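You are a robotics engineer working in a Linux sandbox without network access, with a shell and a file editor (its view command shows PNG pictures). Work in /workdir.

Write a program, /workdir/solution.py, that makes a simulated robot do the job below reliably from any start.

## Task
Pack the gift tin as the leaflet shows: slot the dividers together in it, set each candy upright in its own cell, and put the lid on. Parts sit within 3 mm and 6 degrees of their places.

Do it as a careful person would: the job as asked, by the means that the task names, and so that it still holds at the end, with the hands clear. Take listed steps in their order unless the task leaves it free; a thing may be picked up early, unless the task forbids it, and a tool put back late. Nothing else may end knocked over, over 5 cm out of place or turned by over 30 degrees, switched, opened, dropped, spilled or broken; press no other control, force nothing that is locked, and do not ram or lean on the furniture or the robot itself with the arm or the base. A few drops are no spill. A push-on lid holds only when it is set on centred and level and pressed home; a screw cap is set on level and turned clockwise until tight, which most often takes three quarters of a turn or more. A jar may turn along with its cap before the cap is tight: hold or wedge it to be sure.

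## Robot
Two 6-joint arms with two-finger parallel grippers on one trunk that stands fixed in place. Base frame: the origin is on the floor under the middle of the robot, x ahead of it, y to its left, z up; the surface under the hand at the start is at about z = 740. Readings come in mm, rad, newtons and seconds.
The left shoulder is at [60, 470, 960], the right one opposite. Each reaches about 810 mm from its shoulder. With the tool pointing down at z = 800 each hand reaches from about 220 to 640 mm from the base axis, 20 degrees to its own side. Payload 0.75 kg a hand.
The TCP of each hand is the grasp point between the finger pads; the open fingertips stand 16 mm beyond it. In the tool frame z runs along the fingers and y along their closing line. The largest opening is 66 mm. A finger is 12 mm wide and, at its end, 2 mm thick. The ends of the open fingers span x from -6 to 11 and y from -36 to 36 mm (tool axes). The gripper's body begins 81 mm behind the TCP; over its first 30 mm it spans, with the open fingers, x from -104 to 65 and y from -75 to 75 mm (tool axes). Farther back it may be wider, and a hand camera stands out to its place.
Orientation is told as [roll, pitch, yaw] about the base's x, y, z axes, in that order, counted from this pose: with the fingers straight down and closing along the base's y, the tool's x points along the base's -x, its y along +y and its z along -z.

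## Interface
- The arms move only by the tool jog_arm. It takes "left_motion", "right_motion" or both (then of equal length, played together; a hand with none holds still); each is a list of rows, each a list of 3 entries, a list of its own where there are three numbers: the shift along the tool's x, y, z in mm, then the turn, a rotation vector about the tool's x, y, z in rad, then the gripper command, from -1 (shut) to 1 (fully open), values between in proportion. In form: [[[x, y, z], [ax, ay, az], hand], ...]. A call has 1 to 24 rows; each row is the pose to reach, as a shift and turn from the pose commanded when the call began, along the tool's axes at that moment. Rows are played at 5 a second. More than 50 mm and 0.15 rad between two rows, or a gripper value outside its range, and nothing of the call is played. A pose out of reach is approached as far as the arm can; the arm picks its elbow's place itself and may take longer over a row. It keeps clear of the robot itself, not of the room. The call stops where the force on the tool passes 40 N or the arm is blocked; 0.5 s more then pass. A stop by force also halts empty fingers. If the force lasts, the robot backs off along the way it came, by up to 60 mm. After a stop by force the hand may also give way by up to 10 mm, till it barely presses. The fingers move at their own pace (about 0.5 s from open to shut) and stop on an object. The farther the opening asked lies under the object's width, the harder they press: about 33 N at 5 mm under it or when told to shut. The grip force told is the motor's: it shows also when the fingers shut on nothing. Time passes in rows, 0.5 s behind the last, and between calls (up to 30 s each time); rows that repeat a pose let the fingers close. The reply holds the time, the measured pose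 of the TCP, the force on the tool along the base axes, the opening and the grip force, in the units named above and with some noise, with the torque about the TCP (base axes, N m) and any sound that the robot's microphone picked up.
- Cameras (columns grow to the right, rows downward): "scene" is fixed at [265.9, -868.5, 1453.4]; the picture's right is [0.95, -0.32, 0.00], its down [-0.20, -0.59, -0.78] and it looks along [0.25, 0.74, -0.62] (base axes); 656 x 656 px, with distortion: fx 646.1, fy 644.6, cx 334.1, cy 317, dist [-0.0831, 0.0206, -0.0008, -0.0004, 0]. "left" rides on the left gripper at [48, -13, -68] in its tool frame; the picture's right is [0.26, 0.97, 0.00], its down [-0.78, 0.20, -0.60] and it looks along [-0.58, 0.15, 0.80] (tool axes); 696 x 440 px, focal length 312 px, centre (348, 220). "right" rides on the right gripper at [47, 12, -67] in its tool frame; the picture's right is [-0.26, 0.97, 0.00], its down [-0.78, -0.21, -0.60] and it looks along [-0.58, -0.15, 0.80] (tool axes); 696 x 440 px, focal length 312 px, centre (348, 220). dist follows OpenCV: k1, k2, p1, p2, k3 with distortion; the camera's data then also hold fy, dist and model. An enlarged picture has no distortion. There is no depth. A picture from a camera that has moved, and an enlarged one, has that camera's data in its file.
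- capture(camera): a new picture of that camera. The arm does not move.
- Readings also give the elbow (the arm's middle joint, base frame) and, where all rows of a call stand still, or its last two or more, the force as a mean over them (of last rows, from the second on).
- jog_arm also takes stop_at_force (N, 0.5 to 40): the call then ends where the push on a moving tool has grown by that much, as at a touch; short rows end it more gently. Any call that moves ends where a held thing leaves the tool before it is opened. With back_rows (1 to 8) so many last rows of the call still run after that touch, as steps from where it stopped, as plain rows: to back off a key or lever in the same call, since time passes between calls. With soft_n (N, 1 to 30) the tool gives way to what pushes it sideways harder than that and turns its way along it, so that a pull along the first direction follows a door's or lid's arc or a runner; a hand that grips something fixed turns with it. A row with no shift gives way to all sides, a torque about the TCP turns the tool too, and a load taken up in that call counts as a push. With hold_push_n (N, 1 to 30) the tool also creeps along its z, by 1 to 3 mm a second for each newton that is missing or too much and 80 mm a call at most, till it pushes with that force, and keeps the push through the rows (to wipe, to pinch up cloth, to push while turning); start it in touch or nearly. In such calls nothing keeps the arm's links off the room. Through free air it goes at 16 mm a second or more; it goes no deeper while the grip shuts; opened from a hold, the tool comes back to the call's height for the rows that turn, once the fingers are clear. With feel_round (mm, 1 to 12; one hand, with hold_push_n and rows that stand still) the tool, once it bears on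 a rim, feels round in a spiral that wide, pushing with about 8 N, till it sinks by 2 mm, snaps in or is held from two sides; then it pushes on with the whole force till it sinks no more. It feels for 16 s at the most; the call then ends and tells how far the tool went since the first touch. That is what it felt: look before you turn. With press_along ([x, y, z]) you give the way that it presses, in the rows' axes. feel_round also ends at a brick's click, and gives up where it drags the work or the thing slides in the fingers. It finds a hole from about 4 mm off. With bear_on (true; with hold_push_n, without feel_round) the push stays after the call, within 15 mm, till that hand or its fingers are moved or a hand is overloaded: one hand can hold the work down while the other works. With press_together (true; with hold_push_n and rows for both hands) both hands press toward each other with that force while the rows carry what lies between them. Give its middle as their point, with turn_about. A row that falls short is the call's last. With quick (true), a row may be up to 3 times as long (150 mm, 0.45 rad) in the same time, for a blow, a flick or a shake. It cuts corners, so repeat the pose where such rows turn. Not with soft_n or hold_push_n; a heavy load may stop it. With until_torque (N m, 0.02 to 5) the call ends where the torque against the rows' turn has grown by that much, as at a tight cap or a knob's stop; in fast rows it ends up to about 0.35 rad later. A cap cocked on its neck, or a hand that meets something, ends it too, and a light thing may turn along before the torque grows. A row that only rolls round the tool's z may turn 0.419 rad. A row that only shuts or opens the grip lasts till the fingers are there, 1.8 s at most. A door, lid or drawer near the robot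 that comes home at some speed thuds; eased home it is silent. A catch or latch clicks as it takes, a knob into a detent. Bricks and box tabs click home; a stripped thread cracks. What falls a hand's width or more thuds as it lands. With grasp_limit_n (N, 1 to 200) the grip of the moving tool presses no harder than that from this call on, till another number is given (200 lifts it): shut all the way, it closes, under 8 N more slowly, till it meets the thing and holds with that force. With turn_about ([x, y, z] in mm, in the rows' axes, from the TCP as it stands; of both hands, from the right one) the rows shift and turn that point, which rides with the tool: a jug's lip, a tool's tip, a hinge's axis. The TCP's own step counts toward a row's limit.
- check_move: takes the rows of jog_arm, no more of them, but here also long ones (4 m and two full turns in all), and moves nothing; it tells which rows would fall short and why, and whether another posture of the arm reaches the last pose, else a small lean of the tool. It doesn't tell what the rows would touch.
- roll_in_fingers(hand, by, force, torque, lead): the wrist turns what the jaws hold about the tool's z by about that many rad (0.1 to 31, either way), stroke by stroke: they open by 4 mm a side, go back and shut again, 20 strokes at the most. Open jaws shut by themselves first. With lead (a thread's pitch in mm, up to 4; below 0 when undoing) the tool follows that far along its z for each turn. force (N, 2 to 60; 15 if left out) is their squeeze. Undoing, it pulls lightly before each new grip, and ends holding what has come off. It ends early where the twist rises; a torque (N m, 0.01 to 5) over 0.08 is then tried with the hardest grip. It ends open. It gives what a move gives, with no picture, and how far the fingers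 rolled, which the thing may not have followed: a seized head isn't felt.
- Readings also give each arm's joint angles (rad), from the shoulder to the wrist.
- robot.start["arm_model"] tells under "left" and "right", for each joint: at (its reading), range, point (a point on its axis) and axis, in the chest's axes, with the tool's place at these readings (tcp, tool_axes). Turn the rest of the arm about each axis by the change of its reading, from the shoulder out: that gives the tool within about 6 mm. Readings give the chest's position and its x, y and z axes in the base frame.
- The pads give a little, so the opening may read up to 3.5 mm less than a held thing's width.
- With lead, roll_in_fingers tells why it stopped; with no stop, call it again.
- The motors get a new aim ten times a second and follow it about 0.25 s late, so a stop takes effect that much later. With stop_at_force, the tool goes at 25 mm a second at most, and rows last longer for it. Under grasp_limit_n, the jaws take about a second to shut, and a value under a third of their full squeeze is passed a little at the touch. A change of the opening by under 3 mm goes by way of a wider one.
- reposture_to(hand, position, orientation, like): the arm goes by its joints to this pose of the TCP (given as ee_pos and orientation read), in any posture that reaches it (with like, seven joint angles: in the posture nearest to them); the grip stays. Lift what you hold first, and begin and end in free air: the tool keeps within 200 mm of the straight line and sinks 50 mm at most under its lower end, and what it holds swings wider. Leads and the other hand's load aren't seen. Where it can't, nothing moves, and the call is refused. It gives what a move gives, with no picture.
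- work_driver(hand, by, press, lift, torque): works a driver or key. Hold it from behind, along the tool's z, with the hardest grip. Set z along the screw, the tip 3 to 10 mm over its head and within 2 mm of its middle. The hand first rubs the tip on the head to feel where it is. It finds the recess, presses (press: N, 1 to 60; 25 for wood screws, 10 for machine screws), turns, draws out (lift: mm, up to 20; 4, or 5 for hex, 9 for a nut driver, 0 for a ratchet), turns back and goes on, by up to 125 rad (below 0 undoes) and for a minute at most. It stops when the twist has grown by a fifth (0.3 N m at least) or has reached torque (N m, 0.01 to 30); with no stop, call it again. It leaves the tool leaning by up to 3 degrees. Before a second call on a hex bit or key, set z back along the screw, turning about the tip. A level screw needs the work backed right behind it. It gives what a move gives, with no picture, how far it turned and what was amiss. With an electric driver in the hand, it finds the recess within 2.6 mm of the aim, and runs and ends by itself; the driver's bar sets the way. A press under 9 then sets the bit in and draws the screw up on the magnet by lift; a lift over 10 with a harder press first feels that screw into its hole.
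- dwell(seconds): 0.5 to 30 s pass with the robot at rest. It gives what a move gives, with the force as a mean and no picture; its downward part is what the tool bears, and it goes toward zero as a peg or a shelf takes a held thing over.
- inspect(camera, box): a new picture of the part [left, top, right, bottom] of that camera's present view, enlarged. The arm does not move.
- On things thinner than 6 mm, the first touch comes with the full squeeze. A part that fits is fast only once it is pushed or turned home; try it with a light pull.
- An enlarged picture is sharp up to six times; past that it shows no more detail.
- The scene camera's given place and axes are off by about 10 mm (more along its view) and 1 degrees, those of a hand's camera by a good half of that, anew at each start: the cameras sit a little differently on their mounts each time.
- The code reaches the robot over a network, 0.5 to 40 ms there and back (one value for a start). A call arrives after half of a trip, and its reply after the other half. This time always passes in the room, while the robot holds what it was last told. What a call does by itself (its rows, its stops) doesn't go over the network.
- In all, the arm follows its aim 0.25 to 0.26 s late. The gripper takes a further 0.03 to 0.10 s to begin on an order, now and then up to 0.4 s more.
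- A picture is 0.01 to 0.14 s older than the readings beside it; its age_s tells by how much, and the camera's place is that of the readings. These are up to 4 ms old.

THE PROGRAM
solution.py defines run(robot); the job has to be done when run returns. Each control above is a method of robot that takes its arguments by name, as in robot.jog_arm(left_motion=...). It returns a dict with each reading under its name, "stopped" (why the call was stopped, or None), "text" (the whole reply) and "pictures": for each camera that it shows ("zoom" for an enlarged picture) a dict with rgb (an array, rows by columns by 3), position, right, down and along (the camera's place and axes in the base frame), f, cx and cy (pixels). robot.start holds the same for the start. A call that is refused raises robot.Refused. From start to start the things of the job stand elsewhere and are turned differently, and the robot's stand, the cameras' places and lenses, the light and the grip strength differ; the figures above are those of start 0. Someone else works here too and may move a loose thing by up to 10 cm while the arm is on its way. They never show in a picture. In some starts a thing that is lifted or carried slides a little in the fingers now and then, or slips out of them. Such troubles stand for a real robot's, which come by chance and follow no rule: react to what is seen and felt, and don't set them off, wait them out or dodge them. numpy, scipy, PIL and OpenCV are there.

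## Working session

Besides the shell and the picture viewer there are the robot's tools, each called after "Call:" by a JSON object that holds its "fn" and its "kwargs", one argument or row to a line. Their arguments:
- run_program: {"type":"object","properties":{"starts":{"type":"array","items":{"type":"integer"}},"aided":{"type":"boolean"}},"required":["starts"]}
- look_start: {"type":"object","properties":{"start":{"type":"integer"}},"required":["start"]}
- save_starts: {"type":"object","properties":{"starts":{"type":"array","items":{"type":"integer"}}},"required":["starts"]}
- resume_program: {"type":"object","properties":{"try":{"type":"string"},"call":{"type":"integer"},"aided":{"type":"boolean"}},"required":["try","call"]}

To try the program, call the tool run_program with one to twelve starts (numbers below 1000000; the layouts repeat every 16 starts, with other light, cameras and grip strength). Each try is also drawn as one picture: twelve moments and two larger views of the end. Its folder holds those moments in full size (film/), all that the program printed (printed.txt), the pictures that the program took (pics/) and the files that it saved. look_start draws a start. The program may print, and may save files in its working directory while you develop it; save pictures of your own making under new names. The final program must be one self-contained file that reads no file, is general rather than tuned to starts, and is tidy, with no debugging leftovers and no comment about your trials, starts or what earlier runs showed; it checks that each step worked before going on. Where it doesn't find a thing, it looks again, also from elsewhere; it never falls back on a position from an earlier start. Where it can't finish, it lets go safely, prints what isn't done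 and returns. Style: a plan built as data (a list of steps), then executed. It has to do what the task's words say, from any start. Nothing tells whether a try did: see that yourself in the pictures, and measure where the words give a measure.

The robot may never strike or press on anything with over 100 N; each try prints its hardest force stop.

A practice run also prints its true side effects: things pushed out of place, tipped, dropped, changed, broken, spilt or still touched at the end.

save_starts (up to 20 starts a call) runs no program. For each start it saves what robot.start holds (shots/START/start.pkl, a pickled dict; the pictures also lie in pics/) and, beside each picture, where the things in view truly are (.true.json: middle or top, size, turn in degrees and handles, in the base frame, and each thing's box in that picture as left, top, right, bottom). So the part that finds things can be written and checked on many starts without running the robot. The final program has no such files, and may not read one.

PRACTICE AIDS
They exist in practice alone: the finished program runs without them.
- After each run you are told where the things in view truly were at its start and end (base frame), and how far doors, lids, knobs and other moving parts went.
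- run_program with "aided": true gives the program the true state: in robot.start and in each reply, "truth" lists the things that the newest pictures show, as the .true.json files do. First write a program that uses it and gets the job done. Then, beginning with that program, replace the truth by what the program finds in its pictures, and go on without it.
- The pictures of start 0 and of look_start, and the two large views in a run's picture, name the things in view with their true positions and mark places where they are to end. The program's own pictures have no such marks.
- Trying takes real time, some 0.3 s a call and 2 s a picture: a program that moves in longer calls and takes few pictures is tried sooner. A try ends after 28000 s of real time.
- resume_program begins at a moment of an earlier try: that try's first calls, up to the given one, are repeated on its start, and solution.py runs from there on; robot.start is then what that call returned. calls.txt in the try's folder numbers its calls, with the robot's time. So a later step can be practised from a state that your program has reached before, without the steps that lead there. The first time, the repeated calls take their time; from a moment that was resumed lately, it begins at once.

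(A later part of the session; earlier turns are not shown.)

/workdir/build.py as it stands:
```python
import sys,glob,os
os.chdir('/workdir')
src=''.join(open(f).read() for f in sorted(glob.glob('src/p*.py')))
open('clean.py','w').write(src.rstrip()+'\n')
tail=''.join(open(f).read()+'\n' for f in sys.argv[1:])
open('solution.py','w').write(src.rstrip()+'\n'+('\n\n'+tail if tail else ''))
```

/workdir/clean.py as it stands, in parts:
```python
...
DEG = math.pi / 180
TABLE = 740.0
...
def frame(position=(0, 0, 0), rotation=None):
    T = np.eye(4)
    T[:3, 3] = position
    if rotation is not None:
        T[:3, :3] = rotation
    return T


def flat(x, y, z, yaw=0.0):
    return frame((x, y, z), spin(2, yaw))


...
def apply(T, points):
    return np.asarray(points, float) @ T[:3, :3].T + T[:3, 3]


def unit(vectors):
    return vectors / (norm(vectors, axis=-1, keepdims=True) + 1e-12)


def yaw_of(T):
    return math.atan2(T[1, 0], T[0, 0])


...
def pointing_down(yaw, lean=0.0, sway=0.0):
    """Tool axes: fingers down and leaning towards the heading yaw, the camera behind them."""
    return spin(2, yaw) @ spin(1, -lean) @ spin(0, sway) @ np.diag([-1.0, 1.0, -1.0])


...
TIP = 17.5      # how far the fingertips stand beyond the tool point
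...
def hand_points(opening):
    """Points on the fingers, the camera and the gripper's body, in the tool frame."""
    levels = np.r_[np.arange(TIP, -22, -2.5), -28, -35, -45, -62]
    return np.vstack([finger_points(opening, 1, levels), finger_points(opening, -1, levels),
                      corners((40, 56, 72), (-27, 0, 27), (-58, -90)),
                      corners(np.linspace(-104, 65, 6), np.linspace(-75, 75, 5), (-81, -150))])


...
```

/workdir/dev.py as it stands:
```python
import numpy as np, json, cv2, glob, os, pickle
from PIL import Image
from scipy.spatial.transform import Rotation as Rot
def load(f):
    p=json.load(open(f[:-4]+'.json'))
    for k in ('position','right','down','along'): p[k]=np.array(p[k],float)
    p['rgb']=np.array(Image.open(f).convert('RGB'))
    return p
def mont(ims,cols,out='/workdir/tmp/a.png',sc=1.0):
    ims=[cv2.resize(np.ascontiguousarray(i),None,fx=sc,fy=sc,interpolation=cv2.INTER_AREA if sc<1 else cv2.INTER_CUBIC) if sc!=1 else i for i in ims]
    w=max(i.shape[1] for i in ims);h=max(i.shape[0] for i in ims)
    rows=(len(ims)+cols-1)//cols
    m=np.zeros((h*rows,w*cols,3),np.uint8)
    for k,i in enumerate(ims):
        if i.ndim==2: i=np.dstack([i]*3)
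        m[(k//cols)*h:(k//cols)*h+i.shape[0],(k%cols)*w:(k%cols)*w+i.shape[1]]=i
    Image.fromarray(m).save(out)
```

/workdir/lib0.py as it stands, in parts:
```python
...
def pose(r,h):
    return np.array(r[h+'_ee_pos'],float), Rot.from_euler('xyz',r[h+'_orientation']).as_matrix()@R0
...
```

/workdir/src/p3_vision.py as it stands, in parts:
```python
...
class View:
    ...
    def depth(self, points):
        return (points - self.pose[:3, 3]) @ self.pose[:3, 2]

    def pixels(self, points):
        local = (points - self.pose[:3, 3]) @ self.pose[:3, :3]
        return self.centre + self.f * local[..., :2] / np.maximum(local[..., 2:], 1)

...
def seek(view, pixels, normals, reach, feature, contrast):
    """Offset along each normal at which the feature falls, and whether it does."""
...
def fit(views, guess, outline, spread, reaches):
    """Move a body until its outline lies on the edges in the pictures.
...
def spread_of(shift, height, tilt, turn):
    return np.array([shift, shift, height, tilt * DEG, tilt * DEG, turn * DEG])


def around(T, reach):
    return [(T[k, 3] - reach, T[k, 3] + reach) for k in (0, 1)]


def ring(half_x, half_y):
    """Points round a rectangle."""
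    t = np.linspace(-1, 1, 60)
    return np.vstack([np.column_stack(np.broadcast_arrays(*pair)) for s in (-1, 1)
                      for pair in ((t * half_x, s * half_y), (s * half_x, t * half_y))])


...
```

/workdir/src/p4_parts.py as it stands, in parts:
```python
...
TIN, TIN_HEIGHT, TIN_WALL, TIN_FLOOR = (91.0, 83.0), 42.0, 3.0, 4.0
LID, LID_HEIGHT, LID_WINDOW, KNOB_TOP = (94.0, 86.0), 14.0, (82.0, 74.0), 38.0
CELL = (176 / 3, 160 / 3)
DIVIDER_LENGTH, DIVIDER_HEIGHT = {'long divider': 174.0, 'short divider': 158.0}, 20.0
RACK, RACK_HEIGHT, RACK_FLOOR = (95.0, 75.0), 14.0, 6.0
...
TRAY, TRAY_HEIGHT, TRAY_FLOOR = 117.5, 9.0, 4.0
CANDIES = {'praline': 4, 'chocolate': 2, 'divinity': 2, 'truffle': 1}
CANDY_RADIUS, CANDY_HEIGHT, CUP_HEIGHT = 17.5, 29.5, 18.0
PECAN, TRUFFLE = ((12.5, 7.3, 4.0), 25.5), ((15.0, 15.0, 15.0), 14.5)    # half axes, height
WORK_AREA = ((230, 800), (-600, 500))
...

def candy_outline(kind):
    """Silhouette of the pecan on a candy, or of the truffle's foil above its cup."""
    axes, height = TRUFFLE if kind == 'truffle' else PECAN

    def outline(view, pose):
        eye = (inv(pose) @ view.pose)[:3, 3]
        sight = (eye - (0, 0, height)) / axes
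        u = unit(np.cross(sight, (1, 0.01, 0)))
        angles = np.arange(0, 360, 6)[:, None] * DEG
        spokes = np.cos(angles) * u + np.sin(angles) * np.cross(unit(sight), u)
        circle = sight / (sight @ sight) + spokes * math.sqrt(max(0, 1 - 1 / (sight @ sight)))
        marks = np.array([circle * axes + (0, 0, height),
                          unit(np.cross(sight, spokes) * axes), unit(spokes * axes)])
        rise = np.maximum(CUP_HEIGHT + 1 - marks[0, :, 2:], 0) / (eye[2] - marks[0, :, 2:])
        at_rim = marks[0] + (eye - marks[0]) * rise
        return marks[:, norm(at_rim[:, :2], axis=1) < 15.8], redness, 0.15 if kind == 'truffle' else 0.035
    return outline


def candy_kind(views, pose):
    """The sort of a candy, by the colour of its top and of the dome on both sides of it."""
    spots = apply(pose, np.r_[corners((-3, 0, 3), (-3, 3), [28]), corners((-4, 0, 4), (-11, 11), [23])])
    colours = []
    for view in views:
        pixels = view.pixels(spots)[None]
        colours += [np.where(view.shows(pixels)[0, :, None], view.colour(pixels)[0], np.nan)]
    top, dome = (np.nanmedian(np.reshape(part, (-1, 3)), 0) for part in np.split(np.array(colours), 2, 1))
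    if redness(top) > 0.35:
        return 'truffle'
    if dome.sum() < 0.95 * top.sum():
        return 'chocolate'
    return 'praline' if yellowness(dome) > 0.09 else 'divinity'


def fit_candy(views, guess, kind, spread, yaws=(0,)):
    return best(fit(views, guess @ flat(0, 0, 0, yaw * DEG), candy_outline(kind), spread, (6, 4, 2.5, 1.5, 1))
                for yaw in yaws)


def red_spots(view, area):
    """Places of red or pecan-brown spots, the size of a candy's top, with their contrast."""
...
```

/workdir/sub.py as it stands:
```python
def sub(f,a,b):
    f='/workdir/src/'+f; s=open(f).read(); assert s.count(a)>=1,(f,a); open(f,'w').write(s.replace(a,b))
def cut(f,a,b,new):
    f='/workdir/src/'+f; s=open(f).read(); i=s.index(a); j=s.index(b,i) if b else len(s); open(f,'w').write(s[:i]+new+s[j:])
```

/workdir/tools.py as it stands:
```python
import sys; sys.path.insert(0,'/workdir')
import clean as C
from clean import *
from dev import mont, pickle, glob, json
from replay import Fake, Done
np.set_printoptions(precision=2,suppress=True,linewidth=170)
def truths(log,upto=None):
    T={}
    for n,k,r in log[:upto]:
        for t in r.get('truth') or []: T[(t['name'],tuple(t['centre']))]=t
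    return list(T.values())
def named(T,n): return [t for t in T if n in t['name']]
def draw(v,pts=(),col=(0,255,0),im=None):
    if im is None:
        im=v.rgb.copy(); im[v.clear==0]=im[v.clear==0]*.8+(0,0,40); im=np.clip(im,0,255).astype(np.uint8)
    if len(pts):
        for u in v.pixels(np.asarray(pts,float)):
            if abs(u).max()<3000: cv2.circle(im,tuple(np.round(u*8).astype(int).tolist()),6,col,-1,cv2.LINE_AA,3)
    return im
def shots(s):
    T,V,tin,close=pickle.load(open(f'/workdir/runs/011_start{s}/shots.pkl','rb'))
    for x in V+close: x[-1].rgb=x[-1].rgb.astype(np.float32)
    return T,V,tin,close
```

View /workdir/tmp/a.png

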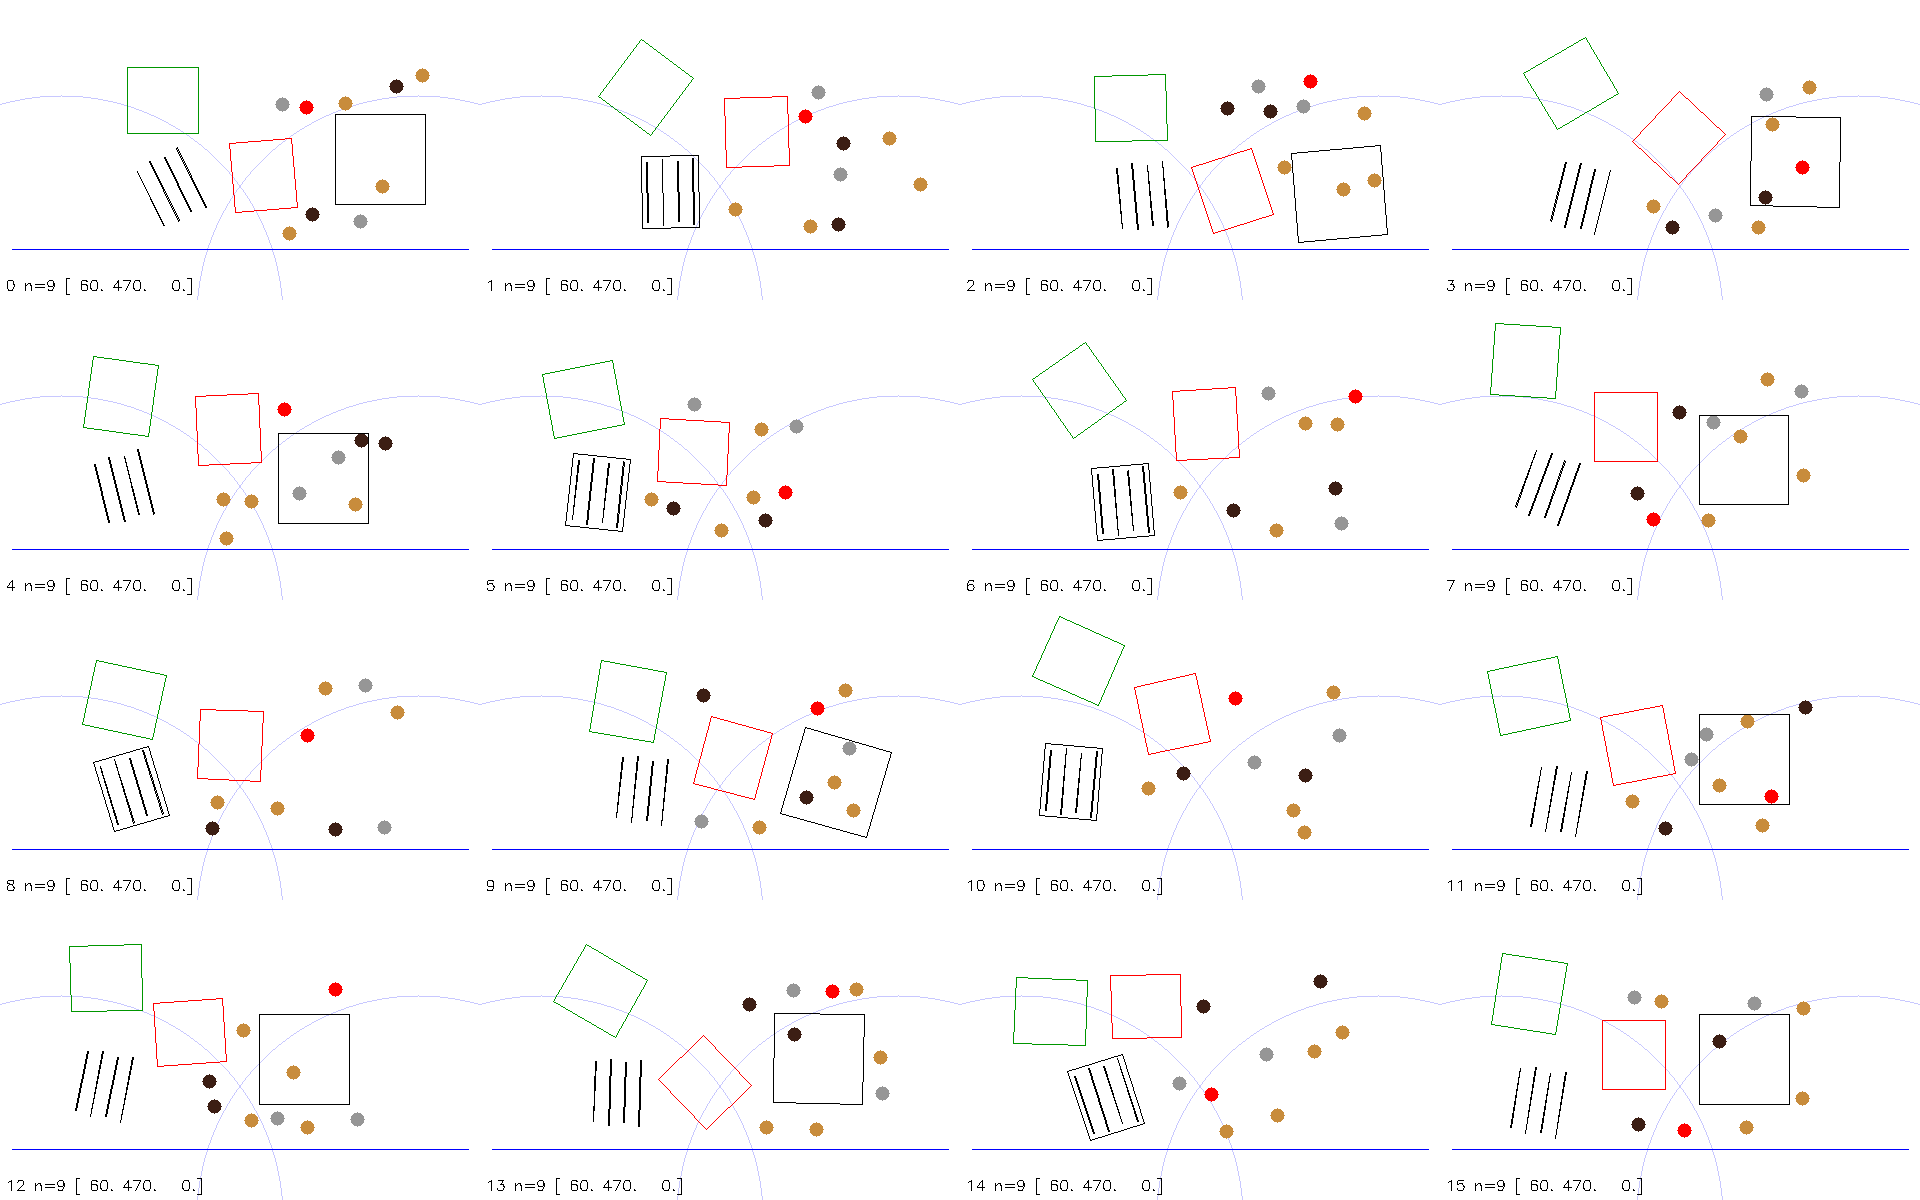

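```bash
cd /workdir && cat > src/p6_world.py <<'E'
# --------------------------------------------------------------------- clearances and grips

# The upright prisms that make up each thing: half length, half width, corner radius, top, wall.
SOLID = 999.0
SHAPES = {
    'tin': [(*TIN, 0, TIN_HEIGHT, TIN_WALL), (*TIN, 0, TIN_FLOOR, SOLID)],
    'lid': [(*LID, 0, LID_HEIGHT, SOLID), (11, 11, 11, KNOB_TOP, SOLID)],
    'rack': [(*RACK, 0, RACK_HEIGHT, SOLID)],
    'tray': [(TRAY, TRAY, 0, TRAY_HEIGHT, 6), (TRAY, TRAY, 0, TRAY_FLOOR, SOLID)],
    'leaflet': [(50, 215, 0, 285, SOLID)],
    **{kind: [(length / 2, 1, 0, DIVIDER_HEIGHT, SOLID)] for kind, length in DIVIDER_LENGTH.items()},
    **{kind: [(*[CANDY_RADIUS] * 3, CUP_HEIGHT, SOLID), (14, 14, 14, CANDY_HEIGHT, SOLID)]
       for kind in CANDIES},
}


@dataclass(frozen=True)
class Handling:
    """How a kind of part is held."""
    sites: tuple        # points to pinch, each with the heading of the hand in degrees
    depth: float        # how far the fingertips reach past that point
    leans: tuple
    width: float        # of the part between the pads
    approach: float     # opening on the way down to it
    release: float      # opening to let it go
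    squeeze: float      # N


def all_round(height):
    return tuple(((0, 0, height), heading) for heading in range(0, 360, 10))


WALL_SITES = tuple(((x * (TIN[0] - 1.5), y * (TIN[1] - 1.5), TIN_HEIGHT - 10), 90 * abs(x) + turn)
                   for x, y in ((1, 0), (-1, 0), (0, 1), (0, -1)) for turn in (0, 180))
EDGE_SITES = tuple(((0, 0, DIVIDER_HEIGHT - 4), heading) for heading in (0, 180))
HANDLING = {
    'tin': Handling(WALL_SITES, 12, range(-20, 31, 10), TIN_WALL, 26, 22, 200),
    'lid': Handling(all_round(KNOB_TOP - 7), 9, range(0, 36, 5), 22, 44, 40, 200),
    **{kind: Handling(EDGE_SITES, 5, range(-20, 26, 5), 2, 20, 12, 200) for kind in DIVIDER_LENGTH},
    **{kind: Handling(all_round(15), 6, range(-10, 41, 10), 33, 48, 39, 20) for kind in CANDIES},
}


@dataclass(eq=False)
class Part:
    kind: str
    pose: np.ndarray
    packed: bool = False

    def hull(self):
        """Points on the edges of the part, in its own frame."""
        rings = []
        for half_x, half_y, radius, top, _ in SHAPES[self.kind]:
            outline = radius * unit(ring(1, 1)[::15]) if radius else ring(half_x, half_y)[::5]
            outline = np.vstack([outline, -outline])
            rings += [np.column_stack([outline, np.full(len(outline), z)]) for z in (0, top)]
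        return np.vstack(rings)

    def distance(self, points):
        local, distances = apply(inv(self.pose), points), []
        for half_x, half_y, radius, top, wall in SHAPES[self.kind]:
            x, y = abs(local[..., 0]) - half_x + radius, abs(local[..., 1]) - half_y + radius
            side = outside(x, y) - radius
            distances.append(outside(np.maximum(side, -side - wall), local[..., 2] - top))
        return np.min(distances, 0)

    def grips(self):
        """Tool poses, in the part's frame, at which it can be held."""
        handling = HANDLING[self.kind]
        return [frame(site, pointing_down(heading * DEG, lean * DEG)) @ frame((0, 0, handling.depth - TIP))
                for site, heading in handling.sites for lean in handling.leans]


def outside(a, b):
    """Signed distance from the corner of the region where both a and b are negative."""
    return np.hypot(np.maximum(a, 0), np.maximum(b, 0)) + np.minimum(np.maximum(a, b), 0)


def clearance(points, parts):
    """Least distance of a set of points from the table and the parts, up to 30 mm."""
    points = points[points[:, 2] < TABLE + 300]
    low, high = points.min(0, initial=1e4), points.max(0, initial=-1e4)
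    least = min(30, low[2] - TABLE)
    for part in parts:
        size = math.hypot(*SHAPES[part.kind][0][:2]) + 30 + 100 * (part.kind == 'leaflet')
        if (low[:2] - size < part.pose[:2, 3]).all() and (part.pose[:2, 3] < high[:2] + size).all():
            least = min(least, part.distance(points).min())
    return least


E
python build.py && cat > tmp/w1.py <<'E'
import sys,time; sys.path.insert(0,'/workdir')
from tools import *
tin=Part('tin',flat(0,0,TABLE)); z=TABLE+4
parts=[tin]+[Part('long divider',flat(0,s*CELL[1]/2,z)) for s in(1,-1)]+[Part('short divider',flat(s*CELL[0]/2,0,z,90*DEG)) for s in(1,-1)]
cand={(i,j):Part('praline',flat(i*CELL[0],j*CELL[1],z)) for i in(-1,0,1) for j in(-1,0,1)}
H=hand_points(39)
for cell in((0,0),(1,0),(0,1),(1,1)):
    c=cand[cell]; G=c.grips(); o=parts+[p for p in cand.values() if p is not c]; t=time.time()
    M=np.array([clearance(apply(c.pose@g,H),o) for g in G]).reshape(36,-1).T
    print(cell,round(time.time()-t,2)); print('   ',' '.join('%3d'%(a*10) for a in range(36)))
    for l,r in zip(HANDLING['praline'].leans,M): print('%3d'%l,' '.join('%3d'%round(v) if v>-1 else '  .' for v in r))
E
python tmp/w1.py
```

```text
(0, 0) 0.15
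      0  10  20  30  40  50  60  70  80  90 100 110 120 130 140 150 160 170 180 190 200 210 220 230 240 250 260 270 280 290 300 310 320 330 340 350
-10   0  -1   0  -1   0   1   0   0   0   1   0   0   0   1   0  -1   0  -1   0  -1   0  -1   0   1   0   0   0   1   0   0   0   1   0  -1   0  -1
  0   0  -1  -1  -1   1   2   2   1   1   2   1   1   2   2   1  -1  -1  -1   0  -1  -1  -1   1   2   2   1   1   2   1   1   2   2   1  -1  -1  -1
 10   0  -1   0  -1   0   1   0   0   0   1   0   0   0   1   0  -1   0  -1   0  -1   0  -1   0   1   0   0   0   1   0   0   0   1   0  -1   0  -1
 20  -1  -1   0  -1   0   0   0  -1   0   0   0  -1   0   0   0  -1   0  -1  -1  -1   0  -1   0   0   0  -1   0   0   0  -1   0   0   0  -1   0  -1
 30  -1  -1   0  -1   0  -1   0  -1   0   0   0  -1   0  -1   0  -1   0  -1  -1  -1   0  -1   0  -1   0  -1   0   0   0  -1   0  -1   0  -1   0  -1
 40  -1  -1   0   .   .  -1   0  -1   .  -1   .  -1   0  -1   .   .   0  -1  -1  -1   0   .   .  -1   0  -1   .  -1   .  -1   0  -1   .   .   0  -1
(1, 0) 0.14
      0  10  20  30  40  50  60  70  80  90 100 110 120 130 140 150 160 170 180 190 200 210 220 230 240 250 260 270 280 290 300 310 320 330 340 350
-10   0  -1  -1   .  -1   .   .   .   .   .   .   .   .   0   0  -1   0  -1   0  -1   0  -1   0   0   .   .   .   .   .   .   .   .  -1   .  -1  -1
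  0   0  -1  -1  -1  -1   .   .   .   .   .   .   .   .   .   .  -1  -1  -1   0  -1  -1  -1   .   .   .   .   .   .   .   .   .   .  -1  -1  -1  -1
 10   0  -1   0  -1   0  -1   .   .   .   .   .   .   .   .  -1   .   0  -1   0  -1   0   .  -1   .   .   .   .   .   .   .   .  -1   0  -1   0  -1
 20  -1  -1   0  -1   0   0   .   .   .   .   .   .   .   .  -1   .  -1  -1  -1  -1  -1   .  -1   .   .   .   .   .   .   .   .   0   0  -1   0  -1
 30  -1  -1   0  -1   0  -1   0   .   .   .   .   .   .   .  -1   .   .   .  -1   .   .   .  -1   .   .   .   .   .   .   .   0  -1   0  -1   0  -1
 40  -1  -1   0   .   .  -1   0  -1   .   .   .   .   .   .   .   .   .  -1   .  -1   .   .   .   .   .   .   .   .   .  -1   0  -1   .   .   0  -1
(0, 1) 0.15
      0  10  20  30  40  50  60  70  80  90 100 110 120 130 140 150 160 170 180 190 200 210 220 230 240 250 260 270 280 290 300 310 320 330 340 350
-10   .   .   .   .   .   .  -1   .   0   1   0   .  -1   .   .   .   .   .   .   .   .   .   .   0   0   0   0   1   0   0   0   0   .   .   .   .
  0   .   .   .   .   .   .   .   1   1   2   1   1   .   .   .   .   .   .   .   .   .   .   .   .   0   1   1   2   1   1   0   .   .   .   .   .
 10   .   .   .   .   .  -1   0   0   0   1   0   0   0  -1   .   .   .   .   .   .   .   .   .  -1   .   0   0   1   0   0   .  -1   .   .   .   .
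 20   .   .   .   .   .   0   0  -1   0   0   0  -1   0   0   .   .   .   .   .   .   .   .   .   .   .   .   0   0   0   .   .   .   .   .   .   .
 30   .   .   .   .   0  -1   0  -1   0   0   0  -1   0  -1   0   .   .   .   .   .   .   .   .   .   .   .   .  -1   .   .   .   .   .   .   .   .
 40   .   .   .   .   .  -1   0   .   .   .   .   .   0  -1   .   .   .   .   .   .   .   .   .   .   .   .   .  -1   .   .   .   .   .   .   .   .
(1, 1) 0.15
      0  10  20  30  40  50  60  70  80  90 100 110 120 130 140 150 160 170 180 190 200 210 220 230 240 250 260 270 280 290 300 310 320 330 340 350
-10   .   .   .   .   .   .   .   .   .   .   .   .   .   .   .   .   .   .   .   .   .   .   .   0   .   .   .   .   .   .   .   .   .   .   .   .
  0   .   .   .   .   .   .   .   .   .   .   .   .   .   .   .   .   .   .   .   .   .   .   .   .   .   .   .   .   .   .   .   .   .   .   .   .
 10   .   .   .   .   .  -1   .   .   .   .   .   .   .   .   .   .   .   .   .   .   .   .   .   .   .   .   .   .   .   .   .  -1   .   .   .   .
 20   .   .   .   .   .   0   .   .   .   .   .   .   .   .   .   .   .   .   .   .   .   .   .   .   .   .   .   .   .   .   .   .   .   .   .   .
 30   .   .   .   .   0  -1   0   .   .   .   .   .   .   .  -1   .   .   .   .   .   .   .   .   .   .   .   .   .   .   .   .   .   .   .   .   .
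 40   .   .   .   .   .  -1   0   .   .   .   .   .   .   .   .   .   .   .   .   .   .   .   .   .   .   .   .   .   .   .   .   .   .   .   .   .
```

```bash
cd /workdir && python - <<'E'
from sub import *
sub('p6_world.py',"Handling(all_round(15), 6, range(-10, 41, 10), 33, 48, 39, 20)","Handling(all_round(17), 4.5, range(-10, 41, 10), 33, 48, 38, 20)")
E
python build.py; sed -i 's/hand_points(39)/hand_points(38)/' tmp/w1.py; python tmp/w1.py; python - <<'E'
import sys; sys.path.insert(0,'/workdir')
from tools import *
ims=[]
T,V,tin,close=shots(0)
for t,side,v in close:
    if v.f>400: ims.append(draw(v))
mont(ims[:6],3,sc=.8)
E
```

```text
(0, 0) 0.15
      0  10  20  30  40  50  60  70  80  90 100 110 120 130 140 150 160 170 180 190 200 210 220 230 240 250 260 270 280 290 300 310 320 330 340 350
-10   1   0   0   1   1   3   2   2   2   3   2   2   2   3   1   1   0   0   1   0   0   1   1   3   2   2   2   3   2   2   2   3   1   1   0   0
  0   1   0   0   1   2   4   3   3   3   4   3   3   3   4   2   1   0   0   1   0   0   1   2   4   3   3   3   4   3   3   3   4   2   1   0   0
 10   1   0   0   1   1   3   2   2   2   3   2   2   2   3   1   1   0   0   1   0   0   1   1   3   2   2   2   3   2   2   2   3   1   1   0   0
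 20   0  -1  -1  -1   0   2   2   1   2   2   2   1   2   2   0  -1  -1  -1   0  -1  -1  -1   0   2   2   1   2   2   2   1   2   2   0  -1  -1  -1
 30   0  -1  -1  -1   0   0   0   0   0   2   0   0   0   0   0  -1  -1  -1   0  -1  -1  -1   0   0   0   0   0   2   0   0   0   0   0  -1  -1  -1
 40  -1  -1  -1  -1  -1   0   0  -1  -1   1  -1  -1   0   0  -1  -1  -1  -1  -1  -1  -1  -1  -1   0   0  -1  -1   1  -1  -1   0   0  -1  -1  -1  -1
(1, 0) 0.15
      0  10  20  30  40  50  60  70  80  90 100 110 120 130 140 150 160 170 180 190 200 210 220 230 240 250 260 270 280 290 300 310 320 330 340 350
-10   1   0   0   .  -1   .  -1   .   .   .   .   .   .   1   1   1   0   0   1   0   0   1   1   1   .   .   .   .   .   .  -1   .  -1   .   0   0
  0   1   0   0   1   0   .   .   .   .   .   .  -1   .   .   0   1   0   0   1   0   0   1   0   .   .  -1   .   .   .   .   .   .   0   1   0   0
 10   1   0   0   1   1   0  -1   .   .   .   .   .   .   .  -1   0   0   0   1   0   0   0  -1   .   .   .   .   .   .   .  -1   0   1   1   0   0
 20   0  -1  -1  -1   0   2   0  -1   .   .   .   .   .   .   .   .   .  -1   0  -1   .   .   .   .   .   .   .   .   .  -1   0   2   0  -1  -1  -1
 30   0  -1  -1  -1   0   0   0   0   .   .   .   .   .   .  -1   .  -1   .   0   .  -1   .  -1   .   .   .   .   .   .   0   0   0   0  -1  -1  -1
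 40  -1  -1  -1  -1  -1   0   0  -1  -1   .   .   .   .   .   .  -1   .   .  -1   .   .  -1   .   .   .   .   .   .  -1  -1   0   0  -1  -1  -1  -1
(0, 1) 0.15
      0  10  20  30  40  50  60  70  80  90 100 110 120 130 140 150 160 170 180 190 200 210 220 230 240 250 260 270 280 290 300 310 320 330 340 350
-10  -1   .   .   .   .   .  -1  -1   2   3   2  -1  -1   .   .   .   .   .  -1   .   .   .   .   1   2   2   2   3   2   2   2   1   .   .   .   .
  0  -1   .   .  -1  -1   .   0   3   3   4   3   3   0   .  -1  -1   .   .  -1   .   .   .   .   .   1   3   3   4   3   3   1   .   .   .   .   .
 10  -1   .   .   .   .   0   2   2   2   3   2   2   2   0   .   .   .   .  -1   .   .   .   .  -1   .   1   2   3   2   1   .  -1   .   .   .   .
 20  -1   .   .   .   0   2   2   1   2   2   2   1   2   2   0   .   .   .  -1   .   .   .   .   .  -1  -1   1   2   1  -1  -1   .   .   .   .   .
 30  -1   .   .  -1   0   0   0   0   0   2   0   0   0   0   0  -1   .   .  -1   .   .   .   .   .   .   .   .   0   .   .   .   .   .   .   .   .
 40  -1   .   .  -1  -1   0   0   .   .   .   .   .   0   0  -1  -1   .   .  -1   .   .   .   .   .   .  -1   .  -1   .  -1   .   .   .   .   .   .
(1, 1) 0.15
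      0  10  20  30  40  50  60  70  80  90 100 110 120 130 140 150 160 170 180 190 200 210 220 230 240 250 260 270 280 290 300 310 320 330 340 350
-10  -1   .   .   .   .   .  -1   .   .   .   .   .   .   .   .   .   .   .  -1   .   .   .   .   1   .   .   .   .   .   .  -1   .   .   .   .   .
  0  -1   .   .  -1  -1   .   .   .   .   .   .  -1   .   .  -1  -1   .   .  -1   .   .   .   .   .   .  -1   .   .   .   .   .   .   .   .   .   .
 10  -1   .   .   .   .   0  -1   .   .   .   .   .   .   .   .   .   .   .  -1   .   .   .   .   .   .   .   .   .   .   .   .  -1   .   .   .   .
 20  -1   .   .   .   0   2   0  -1   .   .   .   .   .   .   .   .   .   .  -1   .   .   .   .   .   .   .   .   .   .  -1  -1   .   .   .   .   .
 30  -1   .   .  -1   0   0   0   0   .   .   .   .   .   .  -1   .   .   .  -1   .   .   .   .   .   .   .   .   .   .   .   .   .   .   .   .   .
 40  -1   .   .  -1  -1   0   0   .   .   .   .   .   .   .   .  -1   .   .  -1   .   .   .   .   .   .   .   .   .   .  -1   .   .   .   .   .   .
```

View /workdir/tmp/a.png

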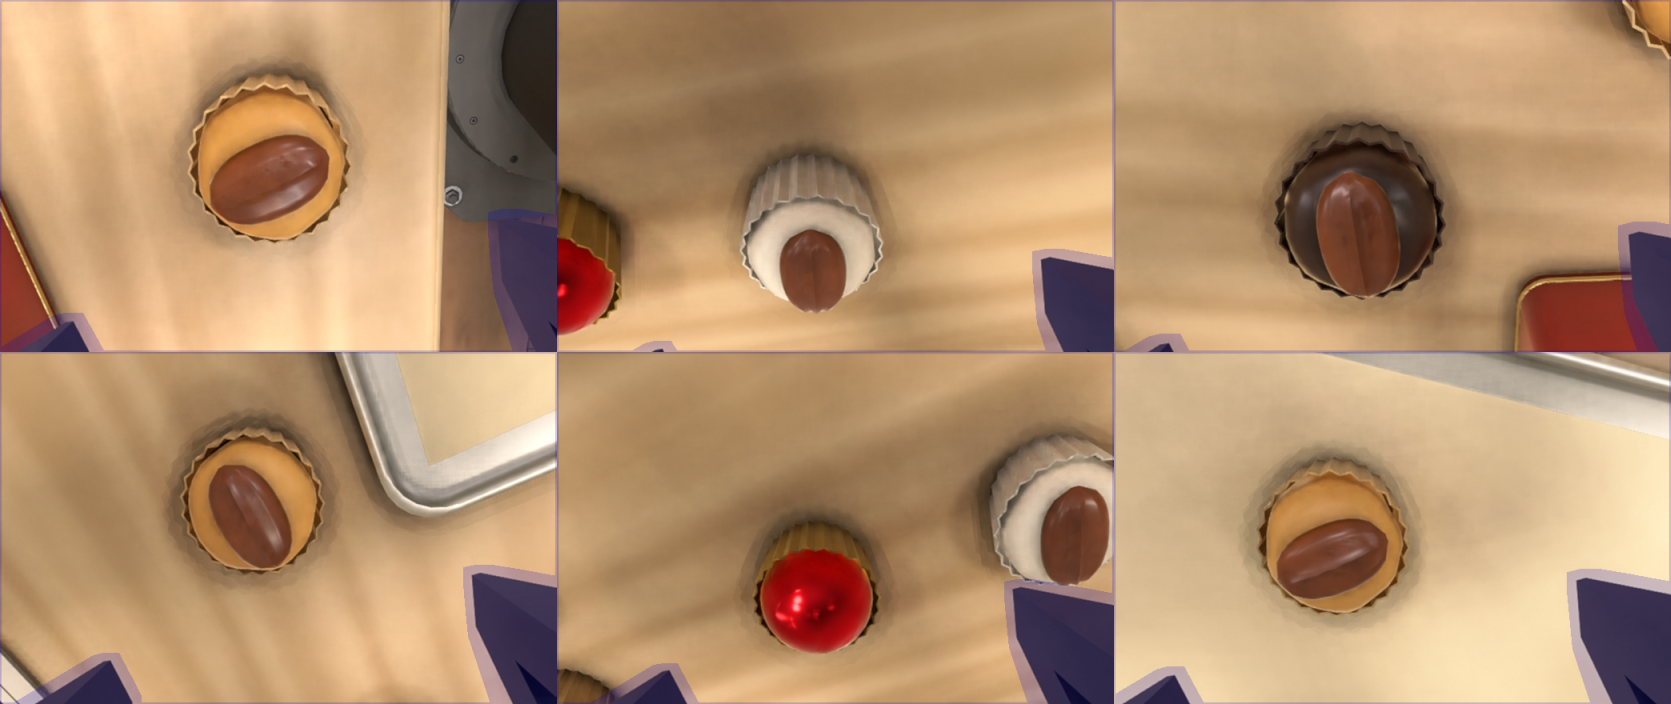

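```bash
cd /workdir && cat > tmp/c1.py <<'E'
import sys,time; sys.path.insert(0,'/workdir')
from tools import *
KIND={'pecan praline':'praline','pecan chocolate':'chocolate','divinity candy':'divinity','foil truffle':'truffle'}
ims=[]
for s in (0,3,10):
    T,V,tin,close=shots(s)
    for i,(t,side,v) in enumerate(close):
        if v.f<400 or t['name'] not in KIND: continue
        k=KIND[t['name']]; g=flat(*t['centre'][:2],TABLE+(4 if t['centre'][2]>757 else 0),np.radians(t['yaw']))
        sp=red_spots(close[i-1][2],around(g,25))
        if sp: g[:2,3]=max(sp,key=lambda p:p[2])[:2]
        t0=time.time(); r=fit_candy([v],g,k,spread_of(5,.3,.3,15)); r2=fit_candy([close[i-2][2]],g,k,spread_of(5,.3,.3,15))
        print(s,k,candy_kind([v],r.pose),r.matched,round(r.share,2),r.pose[:2,3]-t['centre'][:2],round(np.degrees(yaw_of(inv(g)@r.pose)),1),'| far',round(r2.share,2),r2.pose[:2,3]-r.pose[:2,3],round(np.degrees(yaw_of(inv(g)@r2.pose)),1),round(time.time()-t0,2))
        im=draw(v,apply(r.pose,candy_outline(k)(v,r.pose)[0][0])); a=np.radians(np.arange(0,360,10))
        draw(v,apply(r.pose,np.c_[17.5*np.cos(a),17.5*np.sin(a),a*0+18]),(0,0,255),im)
        u=v.pixels(apply(r.pose,[[0,0,20]]))[0]; ims.append(cv2.getRectSubPix(im,(280,280),tuple(u.tolist())))
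mont(ims[:18],6)
E
python tmp/c1.py
```

```text
0 praline praline 29 0.48 [ 4.22 -6.43] 2.1 | far 0.62 [-1.1   0.54] 2.0 0.02
0 divinity divinity 33 0.55 [  7.99 -13.01] -0.5 | far 0.68 [-0.28  1.24] -5.1 0.01
0 chocolate divinity 13 0.37 [27.46 34.48] 2.8 | far 0.2 [1.51 0.08] 0.0 0.01
0 praline praline 34 0.57 [  3.05 -11.46] 2.2 | far 0.67 [ 0.18 -1.28] 3.5 0.01
0 truffle truffle 2 0.06 [  2.18 -10.  ] -0.0 | far 0.79 [ 2.53 -1.13] 0.0 0.01
0 praline praline 31 0.52 [ 1.96 -8.52] 1.5 | far 0.63 [-0.98 -0.97] 1.3 0.01
0 chocolate chocolate 33 0.55 [ -0.4  -13.61] 2.3 | far 0.08 [ 0.17 -4.87] -1.1 0.01
0 divinity divinity 31 0.52 [ 1.78 -6.74] -2.6 | far 0.62 [-0.32 -0.27] 0.1 0.01
0 praline praline 36 0.6 [  1.01 -13.48] -0.4 | far 0.63 [ 0.79 -2.02] 0.5 0.01
3 praline praline 34 0.57 [1.08 1.12] 2.8 | far 0.6 [ 0.48 -0.6 ] 3.0 0.01
3 chocolate chocolate 32 0.53 [1.25 0.93] -1.6 | far 0.55 [-0.13  0.25] -3.6 0.01
3 divinity divinity 32 0.53 [3.41 0.93] 1.2 | far 0.57 [-0.62 -0.57] -0.3 0.01
3 chocolate chocolate 27 0.45 [-1.2   0.17] 2.4 | far 0.58 [ 1.37 -1.22] 4.7 0.01
3 praline praline 28 0.47 [-0.63  0.96] -3.0 | far 0.63 [ 0.4 -0.6] 2.4 0.01
3 truffle truffle 21 0.44 [ 1.87 -0.5 ] 0.0 | far 0.88 [-0.07  0.29] 1.7 0.01
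3 praline praline 27 0.45 [0.71 1.66] 0.7 | far 0.57 [0.45 0.12] 3.2 0.01
3 divinity divinity 28 0.47 [-1.15  0.26] 2.9 | far 0.6 [0.84 0.23] 2.7 0.01
3 praline praline 32 0.53 [ 3.35 -1.56] 0.4 | far 0.57 [-0.59  1.17] 2.8 0.01
10 chocolate chocolate 32 0.53 [-2.94  4.47] -1.1 | far 0.62 [ 1.86 -0.07] -4.7 0.01
10 praline praline 32 0.53 [-1.78  4.9 ] -1.9 | far 0.58 [-0.86  1.39] -2.0 0.01
10 praline praline 31 0.52 [5.82 4.78] -1.5 | far 0.65 [-1.22  0.81] -1.7 0.01
10 divinity divinity 28 0.47 [8.18 8.9 ] -3.2 | far 0.67 [-0.22 -1.09] -1.4 0.01
10 praline praline 23 0.38 [6.3  8.72] 1.9 | far 0.67 [1.12 1.58] -1.2 0.01
10 truffle truffle 3 0.09 [-1.79  7.48] 0.0 | far 0.15 [-0.98 -0.59] 0.0 0.01
10 praline praline 30 0.5 [3.2  4.21] -2.9 | far 0.62 [0.44 0.17] -2.7 0.01
10 chocolate chocolate 27 0.45 [5.44 7.11] 0.7 | far 0.43 [ 0.84 -1.21] -3.8 0.01
10 divinity divinity 30 0.5 [4.33 6.07] 2.1 | far 0.6 [-2.35  2.35] -1.5 0.01
```

View /workdir/tmp/a.png

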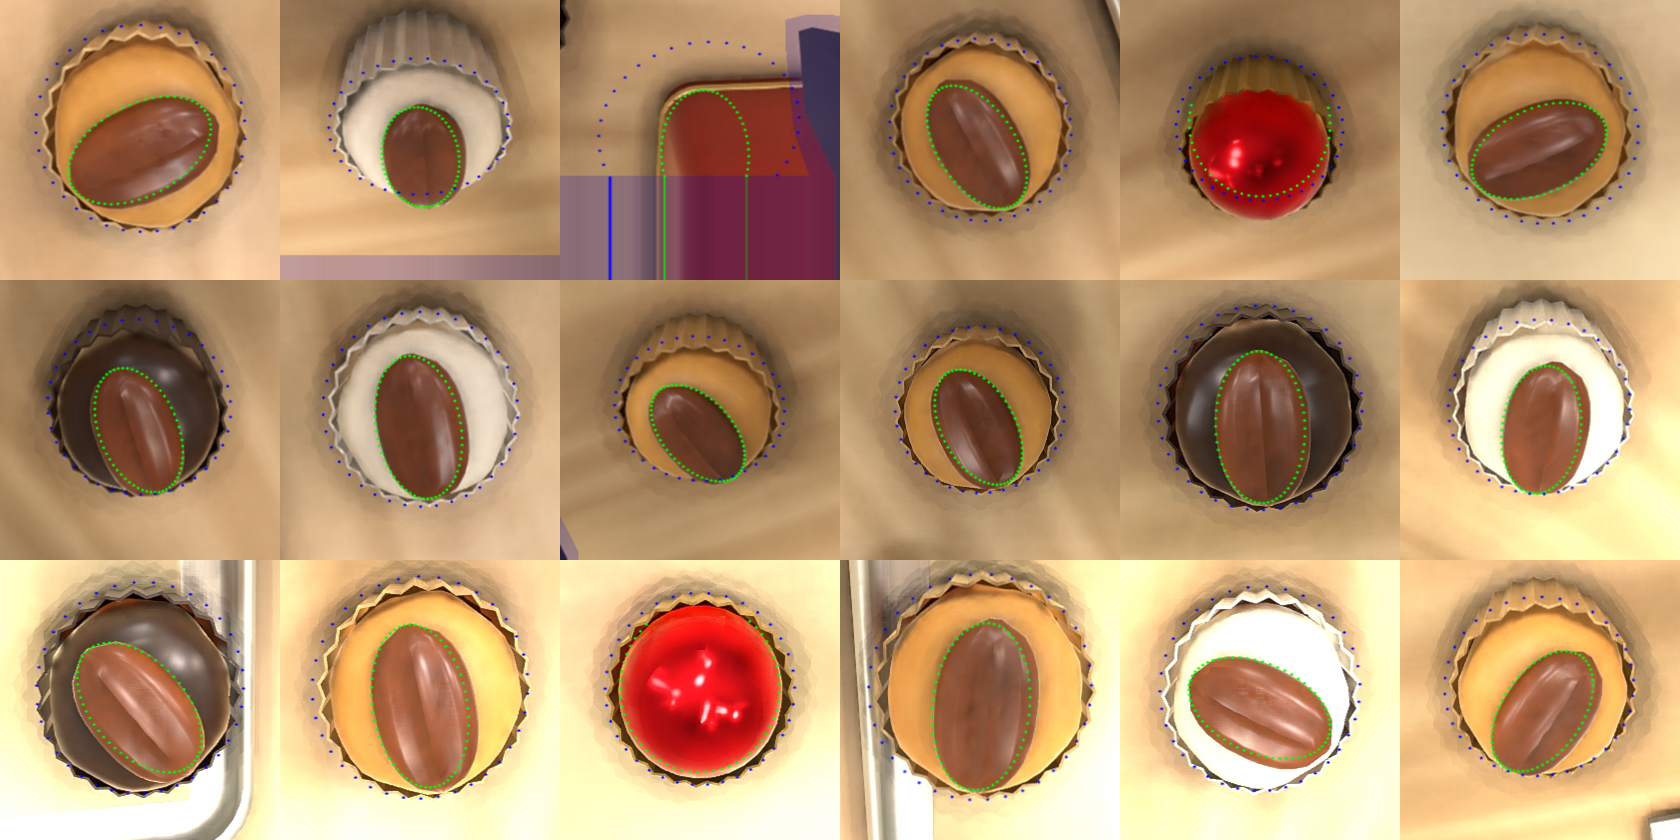

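```bash
cd /workdir && python - <<'E'
from sub import *
cut('p4_parts.py','def candy_outline','def candy_kind','''def candy_outline(kind):
    """Silhouette of the pecan on a candy, or of the truffle's foil above its cup."""
    axes, power, contrast = TRUFFLE if kind == 'truffle' else PECAN
    middle = np.array([0, 0, CANDY_HEIGHT - axes[2]])

    def outline(view, pose):
        eye = (inv(pose) @ view.pose)[:3, 3]
        sight = unit(eye - middle)
        across, angles = unit(np.cross(sight, (1, 0.01, 0))), np.arange(0, 360, 6)[:, None] * DEG
        normals = np.cos(angles) * across + np.sin(angles) * np.cross(sight, across)
        spokes = normals * axes / norm(normals * axes, power, axis=1, keepdims=True)
        points = middle + axes * np.sign(spokes) * abs(spokes) ** (power - 1)
        rise = np.maximum(CUP_HEIGHT + 1 - points[:, 2:], 0) / (eye[2] - points[:, 2:])
        in_sight = norm((points + (eye - points) * rise)[:, :2], axis=1) < 15.5
        return np.array([points, np.cross(sight, normals), normals])[:, in_sight], redness, contrast
    return outline


''')
sub('p4_parts.py',"PECAN, TRUFFLE = ((12.5, 7.3, 4.0), 25.5), ((15.0, 15.0, 15.0), 14.5)    # half axes, height","PECAN, TRUFFLE = ((12.5, 7.8, 4.0), 1.85, 0.035), ((15, 15, 13), 2, 0.15)   # half axes, roundness, contrast")
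E
python build.py; cat > tmp/c2.py <<'E'
import sys,time; sys.path.insert(0,'/workdir')
from tools import *
from scipy.optimize import minimize
KIND={'pecan praline':'praline','pecan chocolate':'chocolate','divinity candy':'divinity','foil truffle':'truffle'}
D=[]
for s in (0,1,3,7,10,14):
    T,V,tin,close=shots(s)
    for i,(t,side,v) in enumerate(close):
        if v.f<400 or t['name'] not in KIND: continue
        k=KIND[t['name']]; g=flat(*t['centre'][:2],TABLE+(4 if t['centre'][2]>757 else 0),np.radians(t['yaw']))
        sp=red_spots(close[i-1][2],around(g,20))
        if not sp: continue
        g[:2,3]=min(sp,key=lambda p:norm(p[:2]-g[:2,3]))[:2]
        r=fit_candy([v],g,k,spread_of(5,.3,.3,15)); D.append((k,v,r.pose,g))
def cost(x,tr):
    if tr: C.TRUFFLE=((x[0],x[0],x[1]),x[2],.15)
    else: C.PECAN=(tuple(x[:3]),x[3],.035)
    tot=[]
    for k,v,p,g in D:
        if (k=='truffle')!=tr: continue
        o=candy_outline(k); r=fit([v],p,o,spread_of(5,.1,.1,15),(2.5,1.5)); (P,Tn,O),f,c=o(v,r.pose)
        u=v.pixels(apply(r.pose,P)); n=unit(v.pixels(apply(r.pose,P+O))-u); off,fo=seek(v,u,n,12,f,c)
        e=off*v.depth(r.pose[:3,3])/v.f; tot.append(np.where(fo,np.minimum(abs(e),.6),.6).mean())
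    return np.mean(tot)
for tr,x0 in((False,[12.5,7.8,4,1.85]),(True,[15,13,2])):
    r=minimize(cost,x0,args=(tr,),method='Nelder-Mead',options=dict(maxfev=120)); print(r.x,r.fun); cost(r.x,tr)
ims=[]; E=[]
for k,v,p,g in D:
    r=fit_candy([v],g,k,spread_of(5,.3,.3,15)); E.append((k[0],round(r.share,2),round(np.degrees(yaw_of(inv(g)@r.pose)),1)))
    im=draw(v,apply(r.pose,candy_outline(k)(v,r.pose)[0][0])); a=np.radians(np.arange(0,360,10))
    draw(v,apply(r.pose,np.c_[17.5*np.cos(a),17.5*np.sin(a),a*0+18]),(0,0,255),im)
    u=v.pixels(apply(r.pose,[[0,0,20]]))[0]; ims.append((k!='truffle',cv2.getRectSubPix(im,(280,280),tuple(u.tolist()))))
print(*E); mont([i for _,i in sorted(ims,key=lambda a:a[0])][:18],6)
E
python tmp/c2.py
```

```text
[12.66  7.76  4.08  1.84] 0.19415613417596456Traceback (most recent call last):
  File "/workdir/tmp/c2.py", line 26, in <module>
    r=minimize(cost,x0,args=(tr,),method='Nelder-Mead',options=dict(maxfev=120)); print(r.x,r.fun); cost(r.x,tr)
    res = _minimize_neldermead(fun, x0, args, callback, bounds=bounds,
                               **options)
    fxe = func(xe)
    fx = function(np.copy(x), *(wrapper_args + args))
  File "/workdir/tmp/c2.py", line 21, in cost
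    o=candy_outline(k); r=fit([v],p,o,spread_of(5,.1,.1,15),(2.5,1.5)); (P,Tn,O),f,c=o(v,r.pose)
                          ~~~^^^^^^^^^^^^^^^^^^^^^^^^^^^^^^^^^^^^^^^^^
  File "/workdir/clean.py", line 463, in fit
    offsets, found = seek(view, pixels, normals, span, feature, contrast)
                     ~~~~^^^^^^^^^^^^^^^^^^^^^^^^^^^^^^^^^^^^^^^^^^^^^^^^
  File "/workdir/clean.py", line 413, in seek
    profile = sum(view.colour(path + k * beside) for k in (-1, 0, 1)) / 3
              ~~~^^^^^^^^^^^^^^^^^^^^^^^^^^^^^^^^^^^^^^^^^^^^^^^^^^^^
  File "/workdir/clean.py", line 413, in <genexpr>
    profile = sum(view.colour(path + k * beside) for k in (-1, 0, 1)) / 3
                  ~~~~~~~~~~~^^^^^^^^^^^^^^^^^^^
  File "/workdir/clean.py", line 358, in colour
    return cv2.remap(self.rgb, pixels.astype(np.float32), None, cv2.INTER_LINEAR,
           ~~~~~~~~~^^^^^^^^^^^^^^^^^^^^^^^^^^^^^^^^^^^^^^^^^^^^^^^^^^^^^^^^^^^^^
                     borderMode=cv2.BORDER_REPLICATE)
                     ^^^^^^^^^^^^^^^^^^^^^^^^^^^^^^^^
cv2.error: OpenCV(4.12.0) /io/opencv/modules/imgproc/src/imgwarp.cpp:1703: error: (-215:Assertion failed) !_map1.empty() in function 'remap'
```

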